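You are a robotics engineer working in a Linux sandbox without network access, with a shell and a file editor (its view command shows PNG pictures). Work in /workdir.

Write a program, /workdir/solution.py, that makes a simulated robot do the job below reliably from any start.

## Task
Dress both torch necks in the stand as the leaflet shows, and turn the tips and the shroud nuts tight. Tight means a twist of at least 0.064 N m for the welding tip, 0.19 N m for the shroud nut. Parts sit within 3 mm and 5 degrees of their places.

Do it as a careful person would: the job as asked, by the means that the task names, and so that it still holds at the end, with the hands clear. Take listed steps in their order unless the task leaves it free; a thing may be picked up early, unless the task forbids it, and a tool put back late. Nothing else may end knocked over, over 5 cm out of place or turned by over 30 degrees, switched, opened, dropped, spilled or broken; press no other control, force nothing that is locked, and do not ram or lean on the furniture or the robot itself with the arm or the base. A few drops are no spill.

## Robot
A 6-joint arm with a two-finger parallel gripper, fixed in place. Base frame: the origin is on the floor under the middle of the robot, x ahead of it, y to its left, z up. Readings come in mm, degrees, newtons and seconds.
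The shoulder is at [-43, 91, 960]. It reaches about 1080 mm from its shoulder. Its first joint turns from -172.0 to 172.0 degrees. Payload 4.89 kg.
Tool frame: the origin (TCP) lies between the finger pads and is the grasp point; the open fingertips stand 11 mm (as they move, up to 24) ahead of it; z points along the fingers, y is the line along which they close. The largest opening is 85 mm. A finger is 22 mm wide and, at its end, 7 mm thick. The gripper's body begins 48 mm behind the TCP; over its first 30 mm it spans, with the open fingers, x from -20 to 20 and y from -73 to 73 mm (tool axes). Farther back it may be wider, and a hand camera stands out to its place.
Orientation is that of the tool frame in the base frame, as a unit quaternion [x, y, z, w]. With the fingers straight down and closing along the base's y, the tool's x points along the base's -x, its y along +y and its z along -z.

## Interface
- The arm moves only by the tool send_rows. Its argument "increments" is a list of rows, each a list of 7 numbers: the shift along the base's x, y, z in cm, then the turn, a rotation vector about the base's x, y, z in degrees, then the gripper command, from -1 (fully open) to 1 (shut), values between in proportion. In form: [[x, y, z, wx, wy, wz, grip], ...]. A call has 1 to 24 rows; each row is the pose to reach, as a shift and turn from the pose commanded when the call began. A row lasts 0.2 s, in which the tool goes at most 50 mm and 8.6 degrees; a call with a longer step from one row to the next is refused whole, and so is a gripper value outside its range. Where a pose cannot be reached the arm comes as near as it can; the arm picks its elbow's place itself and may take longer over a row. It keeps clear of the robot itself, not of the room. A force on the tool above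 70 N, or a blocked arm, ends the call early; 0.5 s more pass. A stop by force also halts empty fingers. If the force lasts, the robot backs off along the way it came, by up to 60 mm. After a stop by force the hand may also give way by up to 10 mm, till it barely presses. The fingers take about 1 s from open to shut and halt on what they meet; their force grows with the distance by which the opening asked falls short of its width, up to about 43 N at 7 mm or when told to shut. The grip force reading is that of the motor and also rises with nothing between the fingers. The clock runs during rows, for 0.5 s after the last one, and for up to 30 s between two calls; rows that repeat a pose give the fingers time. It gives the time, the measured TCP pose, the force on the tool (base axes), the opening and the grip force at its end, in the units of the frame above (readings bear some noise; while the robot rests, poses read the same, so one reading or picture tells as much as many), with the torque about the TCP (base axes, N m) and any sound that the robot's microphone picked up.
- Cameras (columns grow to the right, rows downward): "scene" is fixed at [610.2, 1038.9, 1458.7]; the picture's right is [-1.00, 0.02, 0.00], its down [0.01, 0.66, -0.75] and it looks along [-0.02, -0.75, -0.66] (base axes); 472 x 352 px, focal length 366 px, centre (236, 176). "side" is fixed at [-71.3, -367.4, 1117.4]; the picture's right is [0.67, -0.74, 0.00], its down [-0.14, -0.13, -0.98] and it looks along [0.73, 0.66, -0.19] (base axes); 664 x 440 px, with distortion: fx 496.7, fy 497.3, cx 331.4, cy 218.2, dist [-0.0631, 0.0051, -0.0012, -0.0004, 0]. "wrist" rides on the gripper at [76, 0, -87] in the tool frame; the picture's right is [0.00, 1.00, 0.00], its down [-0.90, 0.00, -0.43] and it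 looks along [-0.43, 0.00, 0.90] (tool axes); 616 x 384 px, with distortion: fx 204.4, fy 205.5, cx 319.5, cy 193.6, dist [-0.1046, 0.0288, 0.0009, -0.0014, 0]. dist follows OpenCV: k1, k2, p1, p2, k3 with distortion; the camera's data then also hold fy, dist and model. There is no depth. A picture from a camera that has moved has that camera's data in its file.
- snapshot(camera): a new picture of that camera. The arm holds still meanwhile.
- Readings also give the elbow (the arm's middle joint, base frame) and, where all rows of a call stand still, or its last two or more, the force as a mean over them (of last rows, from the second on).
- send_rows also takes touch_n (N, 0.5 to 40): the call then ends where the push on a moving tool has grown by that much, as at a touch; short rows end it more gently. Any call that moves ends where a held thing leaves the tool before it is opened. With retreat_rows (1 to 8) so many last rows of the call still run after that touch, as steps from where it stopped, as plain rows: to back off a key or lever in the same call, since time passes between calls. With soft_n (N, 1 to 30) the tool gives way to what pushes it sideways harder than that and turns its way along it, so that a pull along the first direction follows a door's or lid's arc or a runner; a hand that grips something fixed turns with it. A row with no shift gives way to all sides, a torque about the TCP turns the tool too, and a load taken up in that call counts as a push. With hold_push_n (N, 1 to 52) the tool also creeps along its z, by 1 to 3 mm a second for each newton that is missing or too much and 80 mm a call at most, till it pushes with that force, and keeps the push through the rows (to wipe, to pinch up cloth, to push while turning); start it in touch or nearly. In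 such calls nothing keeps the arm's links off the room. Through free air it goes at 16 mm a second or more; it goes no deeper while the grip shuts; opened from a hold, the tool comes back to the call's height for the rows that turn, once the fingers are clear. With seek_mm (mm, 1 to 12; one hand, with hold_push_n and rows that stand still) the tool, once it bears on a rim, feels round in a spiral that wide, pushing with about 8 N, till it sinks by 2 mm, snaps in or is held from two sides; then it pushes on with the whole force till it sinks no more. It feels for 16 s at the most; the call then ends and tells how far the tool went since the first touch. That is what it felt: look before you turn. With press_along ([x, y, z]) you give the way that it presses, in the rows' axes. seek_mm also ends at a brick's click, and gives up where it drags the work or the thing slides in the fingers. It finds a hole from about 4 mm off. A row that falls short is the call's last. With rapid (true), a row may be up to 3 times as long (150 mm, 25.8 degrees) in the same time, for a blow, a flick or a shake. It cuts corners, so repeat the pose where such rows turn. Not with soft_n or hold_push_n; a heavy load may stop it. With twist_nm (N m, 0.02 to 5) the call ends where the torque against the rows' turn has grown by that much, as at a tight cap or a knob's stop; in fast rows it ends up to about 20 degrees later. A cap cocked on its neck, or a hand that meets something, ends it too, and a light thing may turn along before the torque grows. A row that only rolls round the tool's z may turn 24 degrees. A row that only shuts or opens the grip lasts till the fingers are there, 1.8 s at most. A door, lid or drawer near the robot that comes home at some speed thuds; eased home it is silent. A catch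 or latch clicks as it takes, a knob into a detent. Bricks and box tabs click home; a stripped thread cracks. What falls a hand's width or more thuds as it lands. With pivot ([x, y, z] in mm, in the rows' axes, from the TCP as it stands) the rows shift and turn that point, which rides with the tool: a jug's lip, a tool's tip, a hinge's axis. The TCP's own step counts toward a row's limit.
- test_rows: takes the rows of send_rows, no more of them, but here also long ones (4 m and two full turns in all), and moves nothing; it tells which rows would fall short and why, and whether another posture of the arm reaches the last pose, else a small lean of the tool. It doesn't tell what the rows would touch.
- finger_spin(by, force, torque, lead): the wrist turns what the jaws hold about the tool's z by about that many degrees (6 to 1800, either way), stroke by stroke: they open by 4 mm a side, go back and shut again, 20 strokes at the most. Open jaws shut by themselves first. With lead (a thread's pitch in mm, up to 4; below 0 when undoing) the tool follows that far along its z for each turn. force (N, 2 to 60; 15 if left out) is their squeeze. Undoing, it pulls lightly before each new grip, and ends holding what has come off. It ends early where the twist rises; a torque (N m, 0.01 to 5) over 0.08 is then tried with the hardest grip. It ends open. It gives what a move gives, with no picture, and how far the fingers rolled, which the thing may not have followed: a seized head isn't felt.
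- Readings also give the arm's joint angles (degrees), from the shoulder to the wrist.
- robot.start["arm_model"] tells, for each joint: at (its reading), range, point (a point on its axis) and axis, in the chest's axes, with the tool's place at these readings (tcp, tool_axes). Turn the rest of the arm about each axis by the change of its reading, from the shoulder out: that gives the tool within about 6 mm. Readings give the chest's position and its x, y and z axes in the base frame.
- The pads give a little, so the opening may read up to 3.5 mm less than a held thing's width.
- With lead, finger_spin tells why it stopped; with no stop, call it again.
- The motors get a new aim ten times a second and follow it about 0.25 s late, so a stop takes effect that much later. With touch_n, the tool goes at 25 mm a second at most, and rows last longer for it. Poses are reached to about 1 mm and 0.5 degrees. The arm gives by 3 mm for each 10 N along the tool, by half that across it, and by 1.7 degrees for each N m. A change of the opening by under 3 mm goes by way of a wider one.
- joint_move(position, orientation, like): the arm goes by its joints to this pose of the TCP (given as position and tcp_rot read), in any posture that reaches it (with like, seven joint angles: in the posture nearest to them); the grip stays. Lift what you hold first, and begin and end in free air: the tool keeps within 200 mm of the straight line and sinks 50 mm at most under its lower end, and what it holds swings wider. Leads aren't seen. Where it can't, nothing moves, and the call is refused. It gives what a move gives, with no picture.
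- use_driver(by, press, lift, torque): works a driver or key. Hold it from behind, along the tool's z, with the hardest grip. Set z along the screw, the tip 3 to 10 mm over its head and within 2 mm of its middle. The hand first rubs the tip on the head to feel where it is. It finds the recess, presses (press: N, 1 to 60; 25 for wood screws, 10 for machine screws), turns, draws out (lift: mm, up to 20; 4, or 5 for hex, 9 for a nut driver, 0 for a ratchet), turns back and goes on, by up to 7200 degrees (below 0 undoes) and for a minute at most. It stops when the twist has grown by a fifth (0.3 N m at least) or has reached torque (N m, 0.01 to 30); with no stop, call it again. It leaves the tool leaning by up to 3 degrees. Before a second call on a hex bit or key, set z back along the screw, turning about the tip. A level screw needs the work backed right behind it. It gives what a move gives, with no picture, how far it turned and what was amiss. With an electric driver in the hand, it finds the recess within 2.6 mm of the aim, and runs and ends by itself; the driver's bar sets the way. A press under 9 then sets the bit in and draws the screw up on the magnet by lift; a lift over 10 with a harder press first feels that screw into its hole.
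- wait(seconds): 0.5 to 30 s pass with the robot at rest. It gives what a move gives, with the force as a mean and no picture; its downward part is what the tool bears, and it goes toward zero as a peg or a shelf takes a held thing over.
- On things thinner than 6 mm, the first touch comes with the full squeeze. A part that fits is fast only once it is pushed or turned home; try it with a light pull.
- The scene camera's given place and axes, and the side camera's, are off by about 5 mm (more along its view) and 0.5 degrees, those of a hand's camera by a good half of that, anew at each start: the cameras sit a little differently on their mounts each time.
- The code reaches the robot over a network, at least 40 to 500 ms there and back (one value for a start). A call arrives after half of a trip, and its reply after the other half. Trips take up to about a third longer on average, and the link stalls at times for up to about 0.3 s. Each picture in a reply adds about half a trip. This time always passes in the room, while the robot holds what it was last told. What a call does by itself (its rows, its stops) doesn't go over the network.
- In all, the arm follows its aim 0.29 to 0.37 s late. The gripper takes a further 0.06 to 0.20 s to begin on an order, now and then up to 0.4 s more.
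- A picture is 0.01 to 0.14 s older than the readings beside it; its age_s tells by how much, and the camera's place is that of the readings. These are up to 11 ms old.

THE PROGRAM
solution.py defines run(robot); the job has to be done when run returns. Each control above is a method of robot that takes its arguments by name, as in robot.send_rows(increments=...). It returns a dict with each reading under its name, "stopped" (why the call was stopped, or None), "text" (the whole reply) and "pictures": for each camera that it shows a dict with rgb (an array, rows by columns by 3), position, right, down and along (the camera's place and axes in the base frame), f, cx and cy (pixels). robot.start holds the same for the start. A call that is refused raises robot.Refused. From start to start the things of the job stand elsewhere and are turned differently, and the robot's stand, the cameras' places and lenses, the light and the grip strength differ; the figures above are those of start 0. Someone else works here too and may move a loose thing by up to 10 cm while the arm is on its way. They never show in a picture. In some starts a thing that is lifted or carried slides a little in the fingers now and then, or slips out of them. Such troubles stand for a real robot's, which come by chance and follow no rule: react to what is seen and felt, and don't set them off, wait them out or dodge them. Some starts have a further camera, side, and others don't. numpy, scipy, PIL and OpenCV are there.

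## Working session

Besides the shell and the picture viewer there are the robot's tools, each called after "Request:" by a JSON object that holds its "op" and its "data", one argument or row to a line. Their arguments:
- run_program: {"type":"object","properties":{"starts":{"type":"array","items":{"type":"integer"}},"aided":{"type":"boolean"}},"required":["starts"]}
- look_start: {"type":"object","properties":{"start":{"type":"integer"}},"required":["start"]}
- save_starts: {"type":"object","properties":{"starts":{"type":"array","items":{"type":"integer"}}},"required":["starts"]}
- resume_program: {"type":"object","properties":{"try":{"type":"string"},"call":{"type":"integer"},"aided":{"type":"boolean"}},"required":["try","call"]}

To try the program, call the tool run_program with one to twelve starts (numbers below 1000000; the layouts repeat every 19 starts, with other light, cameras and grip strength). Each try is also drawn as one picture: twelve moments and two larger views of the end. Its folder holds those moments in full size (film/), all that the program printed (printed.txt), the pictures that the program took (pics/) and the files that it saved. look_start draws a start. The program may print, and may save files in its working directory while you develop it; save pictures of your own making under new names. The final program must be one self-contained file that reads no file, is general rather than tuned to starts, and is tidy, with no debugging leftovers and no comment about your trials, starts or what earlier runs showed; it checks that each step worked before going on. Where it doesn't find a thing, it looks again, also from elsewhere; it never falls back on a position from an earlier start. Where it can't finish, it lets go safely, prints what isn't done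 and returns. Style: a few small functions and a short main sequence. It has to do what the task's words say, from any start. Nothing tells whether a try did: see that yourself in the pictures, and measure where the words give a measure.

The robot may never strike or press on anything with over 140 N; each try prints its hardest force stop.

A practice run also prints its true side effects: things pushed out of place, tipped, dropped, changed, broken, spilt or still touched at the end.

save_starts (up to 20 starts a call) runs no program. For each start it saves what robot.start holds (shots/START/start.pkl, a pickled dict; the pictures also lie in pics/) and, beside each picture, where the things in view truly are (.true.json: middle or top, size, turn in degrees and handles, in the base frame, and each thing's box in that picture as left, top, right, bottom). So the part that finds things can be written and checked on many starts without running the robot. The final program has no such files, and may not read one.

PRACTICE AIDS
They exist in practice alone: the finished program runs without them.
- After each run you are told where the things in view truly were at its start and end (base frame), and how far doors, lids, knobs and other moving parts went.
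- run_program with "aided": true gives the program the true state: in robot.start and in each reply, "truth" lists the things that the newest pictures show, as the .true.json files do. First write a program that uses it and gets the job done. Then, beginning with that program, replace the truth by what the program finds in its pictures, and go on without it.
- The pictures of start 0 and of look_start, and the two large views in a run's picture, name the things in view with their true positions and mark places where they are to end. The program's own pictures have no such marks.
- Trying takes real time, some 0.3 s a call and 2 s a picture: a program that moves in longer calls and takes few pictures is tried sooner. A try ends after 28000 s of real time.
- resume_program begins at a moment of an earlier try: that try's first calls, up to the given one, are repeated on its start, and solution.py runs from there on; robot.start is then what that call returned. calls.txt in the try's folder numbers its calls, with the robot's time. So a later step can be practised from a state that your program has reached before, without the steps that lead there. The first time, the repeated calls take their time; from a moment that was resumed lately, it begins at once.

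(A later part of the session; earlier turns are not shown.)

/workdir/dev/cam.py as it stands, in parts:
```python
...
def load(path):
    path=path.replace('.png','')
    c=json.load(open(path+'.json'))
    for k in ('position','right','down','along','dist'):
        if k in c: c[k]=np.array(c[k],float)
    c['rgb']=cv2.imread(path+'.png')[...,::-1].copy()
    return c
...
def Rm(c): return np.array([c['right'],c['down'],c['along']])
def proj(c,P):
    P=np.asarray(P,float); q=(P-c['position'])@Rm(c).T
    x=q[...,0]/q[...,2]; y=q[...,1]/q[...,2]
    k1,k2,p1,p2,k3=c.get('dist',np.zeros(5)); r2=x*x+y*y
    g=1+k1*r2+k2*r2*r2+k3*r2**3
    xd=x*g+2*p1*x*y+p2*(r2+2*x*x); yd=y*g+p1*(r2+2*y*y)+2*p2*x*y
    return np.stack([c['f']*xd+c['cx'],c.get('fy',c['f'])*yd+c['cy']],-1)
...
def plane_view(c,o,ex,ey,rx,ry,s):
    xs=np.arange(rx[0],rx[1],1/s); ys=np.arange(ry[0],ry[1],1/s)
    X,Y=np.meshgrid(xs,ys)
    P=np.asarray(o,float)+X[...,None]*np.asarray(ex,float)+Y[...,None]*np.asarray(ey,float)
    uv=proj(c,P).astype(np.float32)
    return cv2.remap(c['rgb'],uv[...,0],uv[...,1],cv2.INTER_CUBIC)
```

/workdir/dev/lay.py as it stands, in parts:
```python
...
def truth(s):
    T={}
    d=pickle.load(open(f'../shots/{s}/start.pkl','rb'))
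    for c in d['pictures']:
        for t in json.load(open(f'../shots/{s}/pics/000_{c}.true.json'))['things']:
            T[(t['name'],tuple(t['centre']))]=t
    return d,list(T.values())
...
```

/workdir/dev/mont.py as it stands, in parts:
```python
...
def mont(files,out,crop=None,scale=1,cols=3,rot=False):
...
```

```bash
cd /workdir; ls; ls dev runs; cat solution.py
```

```text
dev
pics
runs
shots
solution.py
start0
dev:
cam.py
exp_base.py
lay.py
m1.py
m2.py
m3.py
mont.py
vis.py

runs:
002_start1
003_start0
004_start0
005_start0
006_start0
007_start0
008_start0
009_start0
010_start0
010_start19
011_start20
011_start21
011_start22
011_start23
011_start24
011_start25
011_start26
011_start30
011_start32
011_start33
011_start36
011_start37
import numpy as np
from scipy.spatial.transform import Rotation as Rot
D=Rot.from_quat([0,1,0,0])
def T(yaw=0,t=0): return Rot.from_euler('z',yaw,degrees=True)*Rot.from_euler('y',-t,degrees=True)*D
def tip(w): return np.sqrt(57.15**2-(w/2-5.7)**2)-33.1
NECK=[np.array([819.5,240.05]),np.array([819.55,359.85])]
class A:
    def __init__(s,robot):
        s.robot=robot; s.log=open('log.txt','w'); s.r=robot.start; s.sync(); s.g=-1 if s.r['grip_width']>80 else (1 if s.r['grasp_force']>5 else 1-s.r['grip_width']/42.5)
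    def sync(s): s.p=np.array(s.r['position']); s.R=Rot.from_quat(s.r['tcp_rot'])
    def say(s,tag):
        r=s.r
        extra=[l for l in r['text'].split('\n') if not l.startswith(('t:','position','tcp_rot','contact_f','moment','grip_w','grasp_f','joint','elbow','chest','mean f'))]
        print(int(__import__('time').time()%10000),tag,r['t'],r['position'],'F',r.get('mean force',r['contact_force']),'M',r['moment'],'w',r['grip_width'],r['grasp_force'],'j6',r['joint angles'][6],'|'.join(extra)[:330],file=s.log,flush=True)
    def go(s,p=None,R=None,step=40,hold=0,tag=None,**kw):
        p=s.p if p is None else np.array(p,float); R=s.R if R is None else R
        while True:
            d=p-s.p; rv=(R*s.R.inv()).as_rotvec(degrees=True)
            n=int(max(np.linalg.norm(d)/step,np.linalg.norm(rv)/8))+1; k=min(n,24-hold)
            rows=[list(d*(i+1)/n/10)+list(rv*(i+1)/n)+[s.g] for i in range(k)]
            s.r=s.robot.send_rows(increments=rows+rows[-1:]*hold,**kw)
            if s.r['stopped']:
                f=(np.array(s.r['position'])-s.p)@d/max(d@d,1e-9); s.p=s.p+d*f; break
            s.p=s.p+d*k/n; s.R=Rot.from_rotvec(rv*k/n,degrees=True)*s.R
            if k==n: break
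        if tag or s.r['stopped']: s.say(tag)
        return s.r
    def z(s,z,**kw): return s.go([s.p[0],s.p[1],z],**kw)
    def grip(s,w,tag=None):
        s.g=float(np.clip(1-w/42.5,-1,1)); return s.go(hold=2,tag=tag)
    def snap(s,c='wrist'): return s.robot.snapshot(camera=c)
    def things(s,name): return [t for t in s.robot.snapshot(camera='scene')['truth'] if t['name']==name]
    def pick(s,xy,ztips,w,yaw,name,safe=990):
        s.z(safe); s.grip(w+16)
        s.jm([xy[0],xy[1],safe],T(yaw)); s.z(ztips+tip(w)+30,hold=1); s.snap()
        s.z(ztips+tip(w),step=4,touch_n=8,tag='down '+name); s.grip(0,'shut'); 
        s.z(ztips+tip(w)+55,step=6,hold=2,tag='lift'); s.snap(); s.z(safe)
    def put(s,n,z0,z1,name,yaw=0,safe=990,touch=5):
        s.jm([*NECK[n],safe],T(yaw)); s.z(z0,step=3,hold=1,tag='over '+name); s.snap()
        return s.z(z1,step=2,touch_n=touch,tag='in')
    def jm(s,p,R):
        s.r=s.robot.joint_move(position=[float(x) for x in p],orientation=list(R.as_quat()),like=s.r['joint angles']); s.p=np.array(p,float); s.R=R; s.say('jm')
    def tr(s,name): print([(t['centre'],t['yaw'],t['tilt'],t['foot_top_z']) for t in s.snap()['truth'] if t['name']==name],file=s.log,flush=True)
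    def mz(s,n=8):
        m=[s.robot.wait(seconds=0.5)['moment'][2] for i in range(n)]
        return round(np.mean(m),3),round(np.std(m),3)
    def spin(s,**kw):
        s.r=s.robot.finger_spin(**kw); s.sync(); s.g=1-s.r['grip_width']/42.5; s.say('spin %s'%kw)
import json
def run(robot):
    a=A(robot); a.z(1100)
    T_={}
    az=list(range(-70,51,20))
    az0=np.degrees(np.arctan2(a.p[1],a.p[0]-60))
    mid=np.radians((az0-70)/2); a.go([60+600*np.cos(mid),600*np.sin(mid),1100],T(np.degrees(mid)+45))
    for d in az:
        a.go([60+740*np.cos(np.radians(d)),740*np.sin(np.radians(d)),1080],T(d+90),hold=2)
        for t in a.snap()['truth']: T_[str(t['centre'])]=t
    json.dump(list(T_.values()),open('truth.json','w'))
```

```bash
cd /workdir/dev; cat cam.py vis.py m3.py exp_base.py mont.py lay.py
```

```text
import json, numpy as np, cv2
def load(path):
    path=path.replace('.png','')
    c=json.load(open(path+'.json'))
    for k in ('position','right','down','along','dist'):
        if k in c: c[k]=np.array(c[k],float)
    c['rgb']=cv2.imread(path+'.png')[...,::-1].copy()
    return c
def K(c): return np.array([[c['f'],0,c['cx']],[0,c.get('fy',c['f']),c['cy']],[0,0,1.]])
def Rm(c): return np.array([c['right'],c['down'],c['along']])
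def proj(c,P):
    P=np.asarray(P,float); q=(P-c['position'])@Rm(c).T
    x=q[...,0]/q[...,2]; y=q[...,1]/q[...,2]
    k1,k2,p1,p2,k3=c.get('dist',np.zeros(5)); r2=x*x+y*y
    g=1+k1*r2+k2*r2*r2+k3*r2**3
    xd=x*g+2*p1*x*y+p2*(r2+2*x*x); yd=y*g+p1*(r2+2*y*y)+2*p2*x*y
    return np.stack([c['f']*xd+c['cx'],c.get('fy',c['f'])*yd+c['cy']],-1)
def ray(c,uv):
    uv=np.asarray(uv,float).reshape(-1,1,2)
    n=cv2.undistortPointsIter(uv,K(c),c.get('dist',np.zeros(5)),None,None,(3,50,1e-9)).reshape(-1,2)
    d=np.c_[n,np.ones(len(n))]@Rm(c)
    return d/np.linalg.norm(d,axis=1,keepdims=True)
def onz(c,uv,z):
    d=ray(c,uv); return c['position']+d*((z-c['position'][2])/d[:,2])[:,None]
def tri(cs,uvs):
    A=np.zeros((3,3));b=np.zeros(3)
    for c,uv in zip(cs,uvs):
        d=ray(c,uv)[0]; M=np.eye(3)-np.outer(d,d); A+=M;b+=M@c['position']
    return np.linalg.solve(A,b)
def plane_view(c,o,ex,ey,rx,ry,s):
    xs=np.arange(rx[0],rx[1],1/s); ys=np.arange(ry[0],ry[1],1/s)
    X,Y=np.meshgrid(xs,ys)
    P=np.asarray(o,float)+X[...,None]*np.asarray(ex,float)+Y[...,None]*np.asarray(ey,float)
    uv=proj(c,P).astype(np.float32)
    return cv2.remap(c['rgb'],uv[...,0],uv[...,1],cv2.INTER_CUBIC)
import cv2
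import numpy as np
from scipy.optimize import least_squares
from scipy.spatial.transform import Rotation as Rot

UP = np.array([0.0, 0.0, 1.0])

def unit(v):
    v = np.asarray(v, float)
    return v / np.maximum(np.linalg.norm(v, axis=-1, keepdims=True), 1e-9)

class View:
    def __init__(self, pic):
        self.rgb = pic['rgb'].astype(np.float32)
        self.axes0 = Rot.from_matrix(np.array([pic['right'], pic['down'], pic['along']])).as_matrix()
        self.eye0 = np.array(pic['position'], float)
        self.f = np.array([pic['f'], pic.get('fy', pic['f'])])
        self.c = np.array([pic['cx'], pic['cy']])
        self.dist = np.array(pic.get('dist', np.zeros(5)), float)
        self.soft = cv2.GaussianBlur(self.rgb, (0, 0), 0.6)
        self.remount(np.zeros(6))

    def remount(self, mount):
        self.eye = self.eye0 + mount[:3] @ self.axes0
        self.axes = Rot.from_rotvec(mount[3:], degrees=True).as_matrix() @ self.axes0
        return self

    def project(self, points):
        q = (np.asarray(points, float) - self.eye) @ self.axes.T
        depth = np.maximum(q[..., 2], 1e-3)
        x, y = np.clip(q[..., 0] / depth, -3, 3), np.clip(q[..., 1] / depth, -3, 3)
        k1, k2, p1, p2, k3 = self.dist
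        r2 = x * x + y * y
        g = 1 + r2 * (k1 + r2 * (k2 + r2 * k3))
        xy = np.stack([x * g + 2 * p1 * x * y + p2 * (r2 + 2 * x * x), y * g + p1 * (r2 + 2 * y * y) + 2 * p2 * x * y], -1)
        return xy * self.f + self.c

def sample(image, uv):
    uv = np.asarray(uv, np.float32)
    flat = uv.reshape(-1, 2)
    pad = -len(flat) % 1024
    grid = np.pad(flat, ((0, pad), (0, 0))).reshape(-1, 1024, 2)
    out = cv2.remap(image, grid, None, cv2.INTER_LINEAR, borderMode=cv2.BORDER_REPLICATE)
    return out.reshape(-1, *image.shape[2:])[:len(flat)].reshape(*uv.shape[:-1], *image.shape[2:])

def outline(shape, foot, axis, eye, step=1.2):
    """Visible edge points of a turned part, and their directions, relative to its foot"""
    prof = np.array(shape['outer'], float)
    e = eye - foot
    u = unit(e - (e @ axis) * axis + 1e-6); v = np.cross(axis, u)
    B = np.array([u, v, axis]); e = B @ e
    pts, dirs, ids = [], [], []
    for i,(r, z) in enumerate(shape['rims']):
        a = np.linspace(0, 2 * np.pi, int(np.clip(2 * np.pi * r / step, 16, 60)), endpoint=False)
        pts.append(np.c_[r * np.cos(a), r * np.sin(a), z + 0 * a]); dirs.append(np.c_[-np.sin(a), np.cos(a), 0 * a]); ids+= [i]*len(a)
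    for i,((r0, z0), (r1, z1)) in enumerate(zip(prof[:-1], prof[1:])):
        if z1 - z0 < 4: continue
        k = (r1 - r0) / (z1 - z0)
        c = (r0 + k * (e[2] - z0)) / max(e[0], 1e-3)
        if abs(c) > 0.97: continue
        t = np.linspace(0.1, 0.9, max(3, int((z1 - z0) * e[0] / np.linalg.norm(e) / step)))[:, None]
        for s in (-1, 1):
            side = np.array([c, s * np.sqrt(1 - c * c), 0])
            a, b = side * r0 + UP * z0, side * r1 + UP * z1
            pts.append(a + t * (b - a)); dirs.append(np.tile(unit(b - a), (len(t), 1))); ids+=[100+i]*len(t)
    pts, dirs, ids = np.vstack(pts), np.vstack(dirs), np.array(ids)
    ray = pts[:, None] + unit(e - pts)[:, None] * np.arange(1.0, 90, 1.0)[:, None]
    rad = np.hypot(ray[..., 0], ray[..., 1])
    inside = (rad < np.interp(ray[..., 2], prof[:, 1], prof[:, 0], 0, 0) - 0.15) & (rad > shape['bore'] + 0.15)
    seen = ~inside.any(1)
    return pts[seen] @ B, dirs[seen] @ B, ids[seen]

def normals(view, pts, dirs):
    uv = view.project(pts)
    t = unit(view.project(pts + 0.1 * dirs) - uv)
    return uv, np.stack([-t[..., 1], t[..., 0]], -1)

def snap_to_edges(view, pts, dirs, reach, shift=0):
    uv, n = normals(view, pts, dirs)
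    uv = uv + shift
    s = np.arange(-reach - 0.75, reach + 0.76, 0.25)
    col = sample(view.soft, uv[:, None] + s[:, None] * n[:, None])
    g = np.linalg.norm(col[:, 4:] - col[:, :-4], axis=-1)
    s = s[2:-2]
    peak = (g[:, 1:-1] >= g[:, :-2]) & (g[:, 1:-1] > g[:, 2:])
    score = np.where(peak, g[:, 1:-1] * np.exp(-0.5 * (s[1:-1] / (0.6 * reach)) ** 2), 0)
    k = score.argmax(1) + 1
    i = np.arange(len(k))
    a, b, c = g[i, k - 1], g[i, k], g[i, k + 1]
    off = s[k] + 0.25 * np.clip(0.5 * (a - c) / np.minimum(a - 2 * b + c, -1e-6), -0.5, 0.5)
    w = np.where(score.max(1) > 0, b / (b + 10), 0)
    return uv + off[:, None] * n, n, w

def edge_strength(view, uv, n):
    g = np.linalg.norm(sample(view.soft, uv + 0.7 * n) - sample(view.soft, uv - 0.7 * n), axis=-1)
    return g / (g + 20)

def best_shift(view, pts, dirs, reach):
    uv, n = normals(view, pts, dirs)
    s = np.arange(-reach, reach + 0.1, 0.75)
    shifts = np.stack(np.meshgrid(s, s), -1).reshape(-1, 2)
    score = edge_strength(view, uv + shifts[:, None], n).mean(1)
    return shifts[score.argmax()], score.max()
from vis import *
from cam import load
np.set_printoptions(suppress=True,linewidth=160)
P='../runs/004_start0/pics/'
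def neck(p):
    rs,rb,rc,hc,hc2=p
    return dict(outer=[(12.5,-50),(12.5,hc2-.01),(rc,hc2),(rc,hc),(rs,hc+.01),(rs,0)],bore=rb,rims=[(rs,0),(rb,0),(rc,hc),(rc,hc2)])
def feet(x): return [np.r_[x[6:8],x[10]],np.r_[x[8:10],x[10]]]
def go(names,free):
  V=[View(load(P+n+'_wrist')) for n in names.split()]
  x=np.r_[np.zeros(6),816,238,816,358,876]
  sp=np.array([6.6,4.3,15.6,-37,-46])
  for it,reach in enumerate((2,2,2,1.5,1.5,1.5)):
    obs=[]
    for v in V:
        v.remount(x[:6])
        for j,f in enumerate(feet(x)):
            uv=v.project(f)
            if abs(uv[0]-320)>200 or uv[1]<20 or uv[1]>260: continue
            p,d,ids=outline(neck(sp),f,UP,v.eye)
            sh=best_shift(v,p+f,d,9)[0] if it==0 else 0
            obs.append((v,j,p,ids,*snap_to_edges(v,p+f,d,reach,sh)))
    def adj(p,ids,ds):
        rad=unit(p*[1,1,0]); p=p.copy()
        for m,dr,dz in ((ids==0,ds[0],0),(ids==1,ds[1],0),(ids==2,ds[2],ds[3]),(ids==3,ds[2],ds[4]),(ids==104,ds[0],0),(ids==102,ds[2],0)):
            p[m]+=rad[m]*dr+UP*dz
        return p
    def res(y):
        x=y[:11]; ds=y[11:]*free
        return np.concatenate([((v.remount(x[:6]).project(adj(p,ids,ds)+feet(x)[j])-t)*n).sum(1)*w for v,j,p,ids,t,n,w in obs]+[x[:3]*0.05,x[3:6]*0.3,y[11:]*.01])
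    y=least_squares(res,np.r_[x,np.zeros(5)],loss='cauchy',f_scale=0.3).x
    x=y[:11]; sp=sp+y[11:]*free
  print(np.round(x,2),np.round(sp,2),np.sqrt(np.mean(res(y)**2)).round(2),np.linalg.norm(x[6:8]-x[8:10]).round(2))
  for v,j,p,ids,t,n,w in obs:
    r=least_squares(lambda s:((v.project(p+feet(x)[j])+s-t)*n).sum(1)*w,[0,0],loss='cauchy',f_scale=.3).x
    print(np.round(r,2),end=' ')
  print()
go('006 009 013 017 021 027 031 034',1)
go('006 009 013 017 021 027 031 034',0)
go('006 009 013 017 021',0)
go('009 013 017 021 027',0)
import numpy as np
from scipy.spatial.transform import Rotation as Rot
D=Rot.from_quat([0,1,0,0])
def T(yaw=0,t=0): return Rot.from_euler('z',yaw,degrees=True)*Rot.from_euler('y',-t,degrees=True)*D
def tip(w): return np.sqrt(57.15**2-(w/2-5.7)**2)-33.1
NECK=[np.array([819.5,240.05]),np.array([819.55,359.85])]
class A:
    def __init__(s,robot):
        s.robot=robot; s.log=open('log.txt','w'); s.r=robot.start; s.sync(); s.g=-1 if s.r['grip_width']>80 else (1 if s.r['grasp_force']>5 else 1-s.r['grip_width']/42.5)
    def sync(s): s.p=np.array(s.r['position']); s.R=Rot.from_quat(s.r['tcp_rot'])
    def say(s,tag):
        r=s.r
        extra=[l for l in r['text'].split('\n') if not l.startswith(('t:','position','tcp_rot','contact_f','moment','grip_w','grasp_f','joint','elbow','chest','mean f'))]
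        print(int(__import__('time').time()%10000),tag,r['t'],r['position'],'F',r.get('mean force',r['contact_force']),'M',r['moment'],'w',r['grip_width'],r['grasp_force'],'j6',r['joint angles'][6],'|'.join(extra)[:330],file=s.log,flush=True)
    def go(s,p=None,R=None,step=40,hold=0,tag=None,**kw):
        p=s.p if p is None else np.array(p,float); R=s.R if R is None else R
        while True:
            d=p-s.p; rv=(R*s.R.inv()).as_rotvec(degrees=True)
            n=int(max(np.linalg.norm(d)/step,np.linalg.norm(rv)/8))+1; k=min(n,24-hold)
            rows=[list(d*(i+1)/n/10)+list(rv*(i+1)/n)+[s.g] for i in range(k)]
            s.r=s.robot.send_rows(increments=rows+rows[-1:]*hold,**kw)
            if s.r['stopped']:
                f=(np.array(s.r['position'])-s.p)@d/max(d@d,1e-9); s.p=s.p+d*f; break
            s.p=s.p+d*k/n; s.R=Rot.from_rotvec(rv*k/n,degrees=True)*s.R
            if k==n: break
        if tag or s.r['stopped']: s.say(tag)
        return s.r
    def z(s,z,**kw): return s.go([s.p[0],s.p[1],z],**kw)
    def grip(s,w,tag=None):
        s.g=float(np.clip(1-w/42.5,-1,1)); return s.go(hold=2,tag=tag)
    def snap(s,c='wrist'): return s.robot.snapshot(camera=c)
    def things(s,name): return [t for t in s.robot.snapshot(camera='scene')['truth'] if t['name']==name]
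    def pick(s,xy,ztips,w,yaw,name,safe=990):
        s.z(safe); s.grip(w+16)
        s.jm([xy[0],xy[1],safe],T(yaw)); s.z(ztips+tip(w)+30,hold=1); s.snap()
        s.z(ztips+tip(w),step=4,touch_n=8,tag='down '+name); s.grip(0,'shut'); 
        s.z(ztips+tip(w)+55,step=6,hold=2,tag='lift'); s.snap(); s.z(safe)
    def put(s,n,z0,z1,name,yaw=0,safe=990,touch=5):
        s.jm([*NECK[n],safe],T(yaw)); s.z(z0,step=3,hold=1,tag='over '+name); s.snap()
        return s.z(z1,step=2,touch_n=touch,tag='in')
    def jm(s,p,R):
        s.r=s.robot.joint_move(position=[float(x) for x in p],orientation=list(R.as_quat()),like=s.r['joint angles']); s.p=np.array(p,float); s.R=R; s.say('jm')
    def tr(s,name): print([(t['centre'],t['yaw'],t['tilt'],t['foot_top_z']) for t in s.snap()['truth'] if t['name']==name],file=s.log,flush=True)
    def mz(s,n=8):
        m=[s.robot.wait(seconds=0.5)['moment'][2] for i in range(n)]
        return round(np.mean(m),3),round(np.std(m),3)
    def spin(s,**kw):
        s.r=s.robot.finger_spin(**kw); s.sync(); s.g=1-s.r['grip_width']/42.5; s.say('spin %s'%kw)
import sys,cv2,numpy as np,os
def mont(files,out,crop=None,scale=1,cols=3,rot=False):
    ims=[]
    for f in files:
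        i=cv2.imread(f)
        if crop: i=i[crop[1]:crop[3],crop[0]:crop[2]]
        if rot: i=i[::-1,::-1]
        i=cv2.resize(i,None,fx=scale,fy=scale,interpolation=cv2.INTER_CUBIC)
        cv2.putText(i,os.path.basename(f)[:14],(3,14),0,0.5,(0,255,255),1)
        ims.append(i)
    H=max(i.shape[0] for i in ims);W=max(i.shape[1] for i in ims)
    ims=[cv2.copyMakeBorder(i,0,H-i.shape[0],0,W-i.shape[1],0) for i in ims]
    while len(ims)%cols: ims.append(np.zeros_like(ims[0]))
    cv2.imwrite(out,np.vstack([np.hstack(ims[i:i+cols]) for i in range(0,len(ims),cols)]))
import pickle, json, numpy as np, cv2
from cam import *
def truth(s):
    T={}
    d=pickle.load(open(f'../shots/{s}/start.pkl','rb'))
    for c in d['pictures']:
        for t in json.load(open(f'../shots/{s}/pics/000_{c}.true.json'))['things']:
            T[(t['name'],tuple(t['centre']))]=t
    return d,list(T.values())
if __name__=='__main__':
    ims=[]
    for s in range(19):
        d,T=truth(s)
        a=np.array(d['arm_model']['point'][0][:2])
        r=sorted([(round(float(np.linalg.norm(np.array(t['centre'][:2])-a))),t['name'][:9]) for t in T])
        L=[t for t in T if t['name'] not in('neck liner','welding tip','tip holder')]
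        md=min(np.linalg.norm(np.subtract(u['centre'][:2],v['centre'][:2])) for i,u in enumerate(L) for v in L[:i])
        print(s,a,r[0],r[-3:],round(md), 'y',min(t['centre'][1] for t in T),max(t['centre'][1] for t in T))
        c=d['pictures']['scene']
        ims.append(plane_view(c,[0,0,742],[0,-1,0],[-1,0,0],(-850,850),(-1350,-300),0.28))
    ims.append(np.zeros_like(ims[0]))
    cv2.imwrite('/tmp/a.png',np.vstack([np.hstack(ims[i:i+4]) for i in range(0,20,4)])[...,::-1])
```

```bash
cd /workdir/dev; ls ../runs/011_start20 ../runs/011_start20/pics; python3 -c "
from mont import *
import glob,json
mont(sorted(glob.glob('../runs/011_start20/pics/*wrist.png')),'/tmp/a.png',cols=3)
T=json.load(open('../runs/011_start20/truth.json'))
for t in T:
    if t['name'] in('leaflet','tip holder') or 'leaf' in t['name'] or 'ring' in t['name']: print(t)
print(set(t['name'] for t in T))
"; nproc; free -g
```

```text
../runs/011_start20:
calls.txt
film
film.png
log.txt
pics
printed.txt
solution.py
truth.json

../runs/011_start20/pics:
000_scene.json
000_scene.png
000_side.json
000_side.png
000_wrist.json
000_wrist.png
005_wrist.json
005_wrist.png
007_wrist.json
007_wrist.png
010_wrist.json
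010_wrist.png
012_wrist.json
012_wrist.png
015_wrist.json
015_wrist.png
017_wrist.json
017_wrist.png
020_wrist.json
020_wrist.png
{'name': 'insulator ring', 'centre': [628.0, 290.0, 747.0], 'size': [22.0, 22.0, 14.0], 'yaw': 137.0, 'tilt': 0, 'foot_top_z': [740.0, 754.0]}
{'name': 'insulator ring', 'centre': [634.0, 376.0, 747.0], 'size': [22.0, 22.0, 14.0], 'yaw': -80.0, 'tilt': 0, 'foot_top_z': [740.0, 754.0]}
{'name': 'tip holder', 'centre': [817.0, -19.0, 764.0], 'size': [180.0, 44.0, 48.0], 'yaw': -74.0, 'tilt': 0, 'foot_top_z': [740.0, 788.0]}
{'name': 'leaflet', 'centre': [996.0, 223.0, 873.0], 'size': [420.0, 193.0, 265.0], 'yaw': -95.0, 'tilt': 0, 'foot_top_z': [740.0, 1005.0]}
{'shroud nut', 'leaflet', 'spatter guard', 'tip holder', 'neck liner', 'backing bar', 'gas diffuser', 'welding tip', 'gas shroud', 'insulator ring'}
2
               total        used        free      shared  buff/cache   available
Mem:               3           0           3           0           0           3
Swap:              0           0           0
```

View /tmp/a.png

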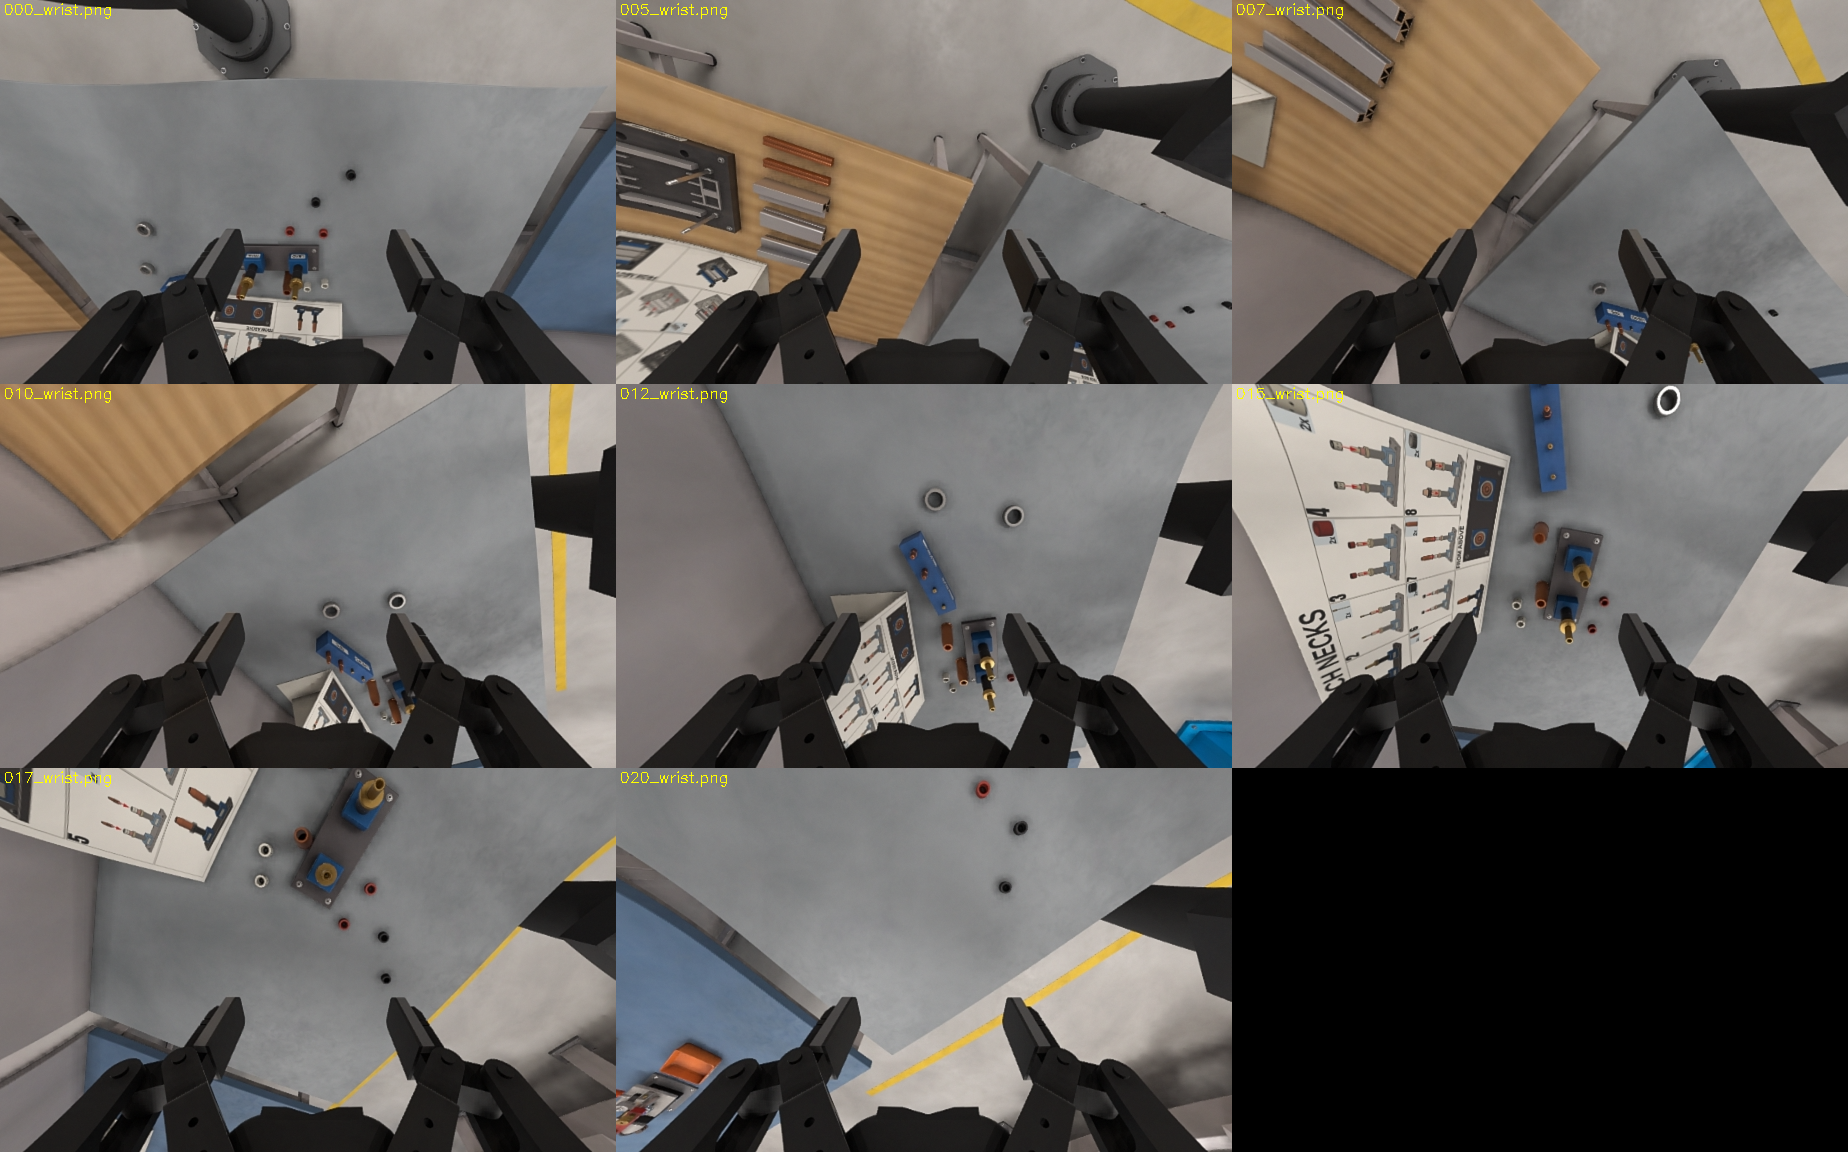

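```bash
cd /workdir/dev; cat > sv.py <<'E'
import glob,json,numpy as np,cv2
from cam import *
S=[20,21,22,23,24,25,26,30,32,33,36,37]
def views(s): return [load(f) for f in sorted(glob.glob(f'../runs/011_start{s}/pics/*wrist.png'))]
def truth(s): return json.load(open(f'../runs/011_start{s}/truth.json'))
if __name__=='__main__':
    ims=[]
    for s in S:
        V=views(s)[1:]
        sc=0.36
        X,Y=np.meshgrid(np.arange(-850,850,1/sc),np.arange(-1250,-200,1/sc))
        P=np.stack([-Y,-X,745+0*X],-1)
        best=np.full(X.shape,1e9);out=np.zeros(X.shape+(3,),np.uint8)
        for c in V:
            uv=proj(c,P).astype(np.float32)
            q=(P-c['position'])@Rm(c).T
            ok=(q[...,2]>50)&(np.abs(q[...,0]/q[...,2])<1.7)&(uv[...,0]>0)&(uv[...,0]<615)&(uv[...,1]>0)&((uv[...,1]<225)|((abs(uv[...,0]-318)<65)&(uv[...,1]<330)))
            d=np.where(ok,np.linalg.norm(P-c['position'],axis=-1),1e9)
            im=cv2.remap(c['rgb'],uv[...,0],uv[...,1],cv2.INTER_LINEAR)
            m=d<best; out[m]=im[m]; best[m]=d[m]
        ims.append(out)
        for t in truth(s):
            if t['name'] in('leaflet','tip holder'): print(s,t['name'],t['centre'],t['size'],t['yaw'])
    cv2.imwrite('/tmp/a.png',np.vstack([np.hstack(ims[i:i+3]) for i in range(0,12,3)])[...,::-1])
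E
python3 sv.py
```

```text
20 tip holder [817.0, -19.0, 764.0] [180.0, 44.0, 48.0] -74.0
20 leaflet [996.0, 223.0, 873.0] [420.0, 193.0, 265.0] -95.0
21 tip holder [714.0, 116.0, 764.0] [180.0, 44.0, 48.0] -88.0
21 leaflet [967.0, 288.0, 873.0] [420.0, 193.0, 265.0] -90.0
22 tip holder [937.0, -32.0, 764.0] [180.0, 44.0, 48.0] -94.0
22 leaflet [1079.0, 201.0, 873.0] [420.0, 193.0, 265.0] -91.0
23 tip holder [820.0, 170.0, 764.0] [180.0, 44.0, 48.0] -107.0
23 leaflet [997.0, 382.0, 873.0] [420.0, 193.0, 265.0] -90.0
24 tip holder [871.0, 24.0, 764.0] [180.0, 44.0, 48.0] -100.0
24 leaflet [965.0, 396.0, 873.0] [420.0, 193.0, 265.0] -94.0
25 tip holder [808.0, 60.0, 764.0] [180.0, 44.0, 48.0] -98.0
25 leaflet [996.0, 231.0, 873.0] [420.0, 193.0, 265.0] -90.0
26 tip holder [820.0, 34.0, 764.0] [180.0, 44.0, 48.0] -122.0
26 leaflet [1060.0, 239.0, 873.0] [420.0, 193.0, 265.0] -89.0
30 tip holder [725.0, -481.0, 764.0] [180.0, 44.0, 48.0] -113.0
30 leaflet [1066.0, -336.0, 873.0] [420.0, 193.0, 265.0] -131.0
32 tip holder [646.0, -19.0, 764.0] [180.0, 44.0, 48.0] -103.0
32 leaflet [940.0, 242.0, 873.0] [420.0, 193.0, 265.0] -87.0
33 tip holder [831.0, 144.0, 764.0] [180.0, 44.0, 48.0] -91.0
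33 leaflet [1004.0, 322.0, 873.0] [420.0, 193.0, 265.0] -89.0
36 tip holder [610.0, -519.0, 764.0] [180.0, 44.0, 48.0] -157.0
36 leaflet [976.0, -549.0, 873.0] [420.0, 193.0, 265.0] -136.0
37 tip holder [775.0, -36.0, 764.0] [180.0, 44.0, 48.0] -83.0
37 leaflet [974.0, 294.0, 873.0] [420.0, 193.0, 265.0] -89.0
```

View /tmp/a.png

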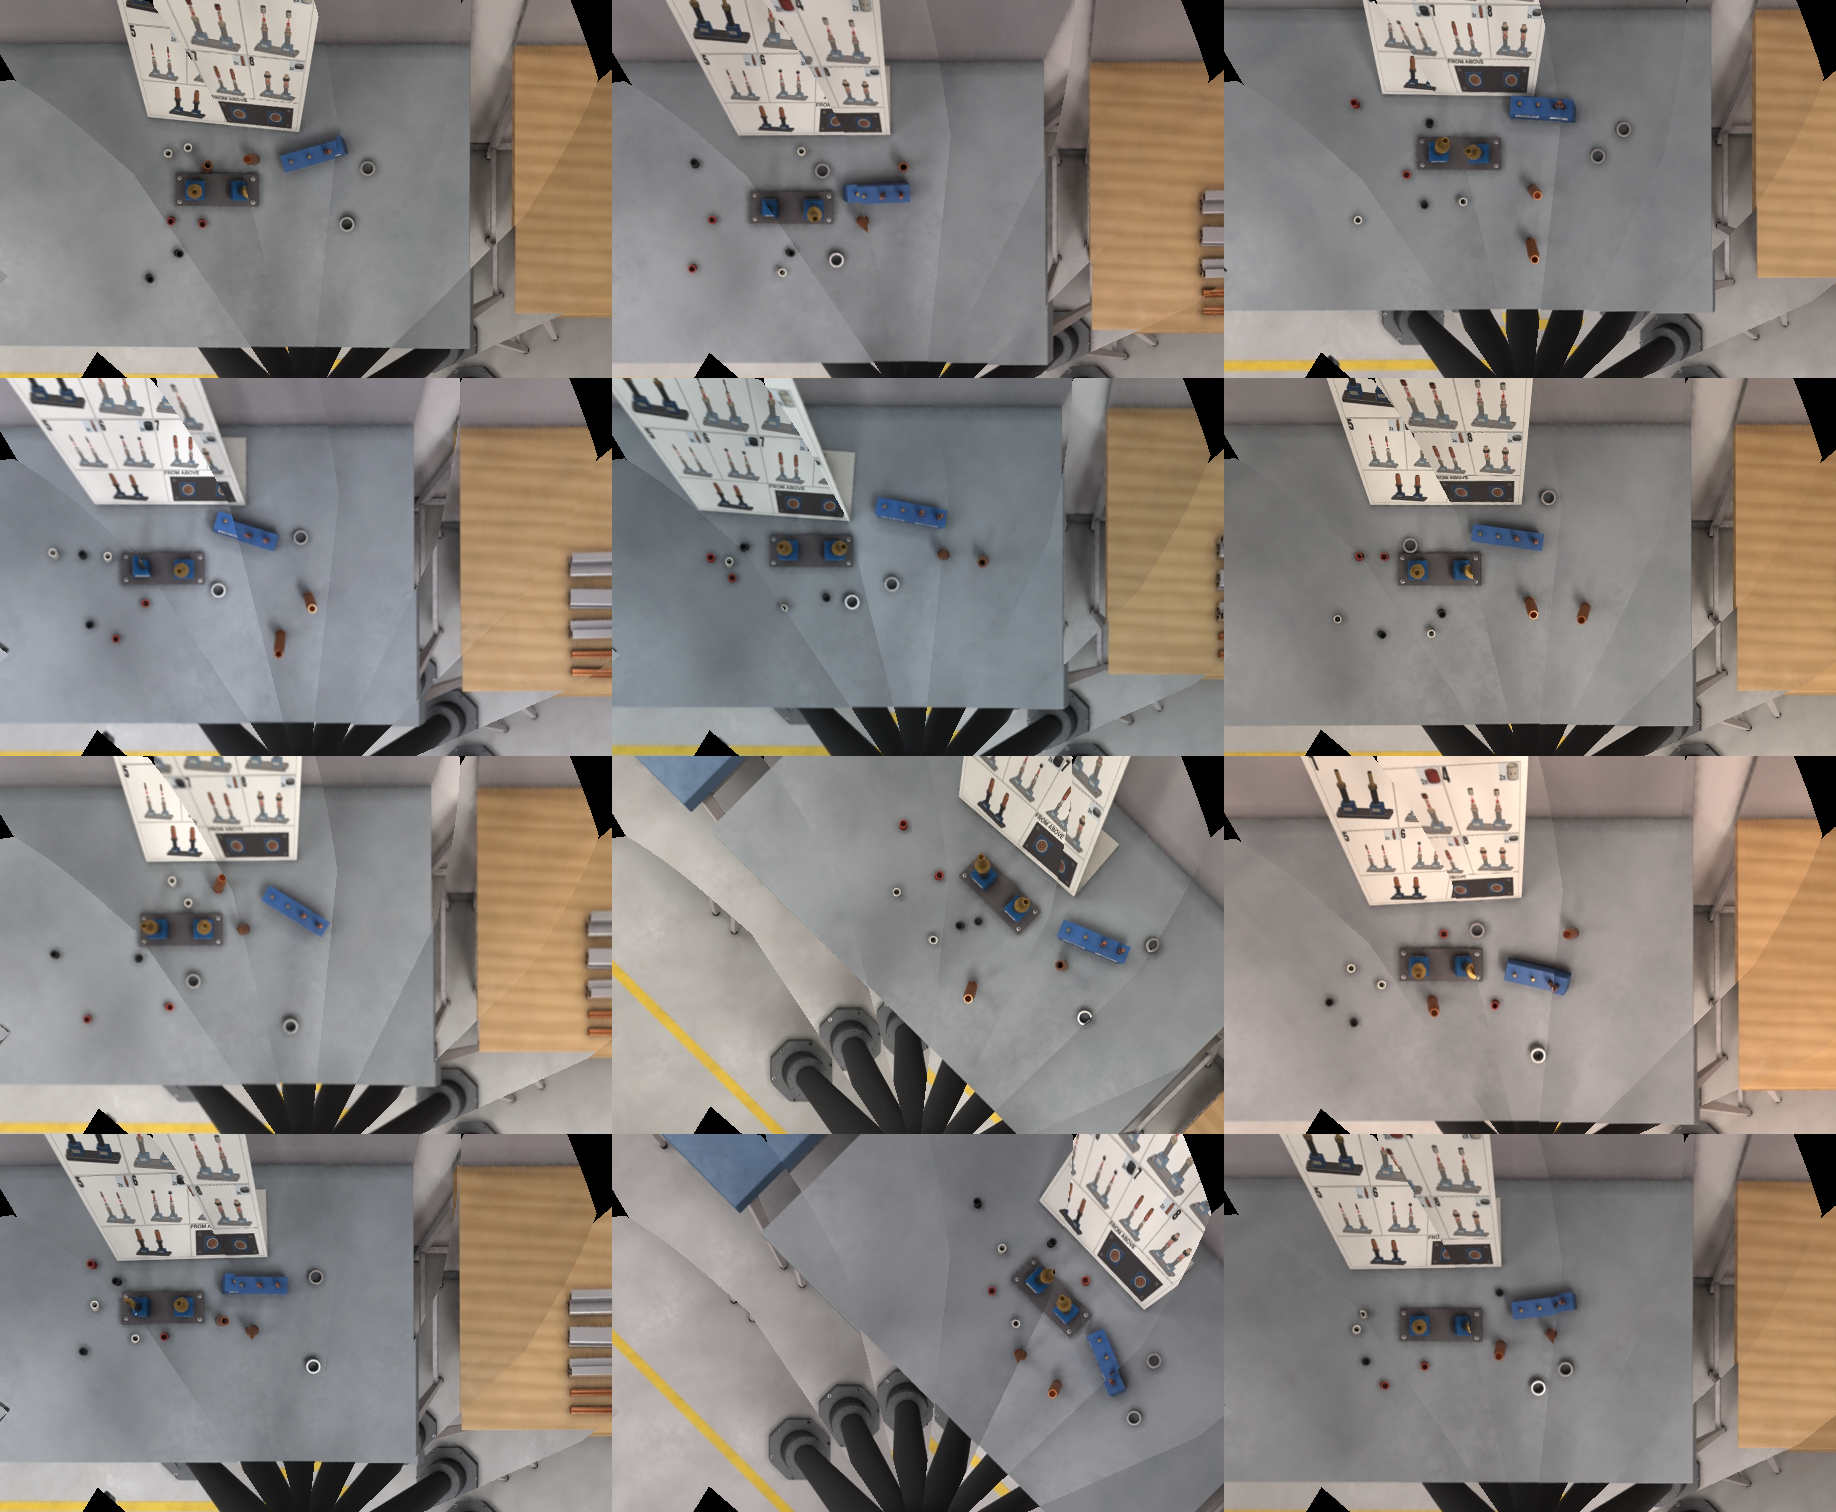

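```bash
cd /workdir/dev; cat > col.py <<'E'
from sv import *
from vis import *
np.set_printoptions(suppress=True,linewidth=160,precision=2)
tiles=[]
for s in S:
    V=views(s)[1:]
    row=[]
    for t in sorted(truth(s),key=lambda t:t['name']):
        if t['name'] not in('insulator ring','gas diffuser','spatter guard','gas shroud','shroud nut'): continue
        c=np.array(t['centre']); c[2]=t['foot_top_z'][1]
        ok=[v for v in V if 10<proj(v,c)[1]<220 and 10<proj(v,c)[0]<606]
        ok.sort(key=lambda v:np.linalg.norm(v['position']-c))
        row.append(np.vstack([plane_view(v,c,[0,-1,0],[-1,0,0],(-45,45),(-45,45),1.) for v in (ok+ok)[:2]]))
    tiles.append(np.hstack(row+[np.zeros_like(row[0])]*(10-len(row))))
cv2.imwrite('/tmp/a.png',np.hstack([np.vstack(tiles[:6]),np.vstack(tiles[6:])])[...,::-1])
E
python3 col.py
```

```text
(no output)
```

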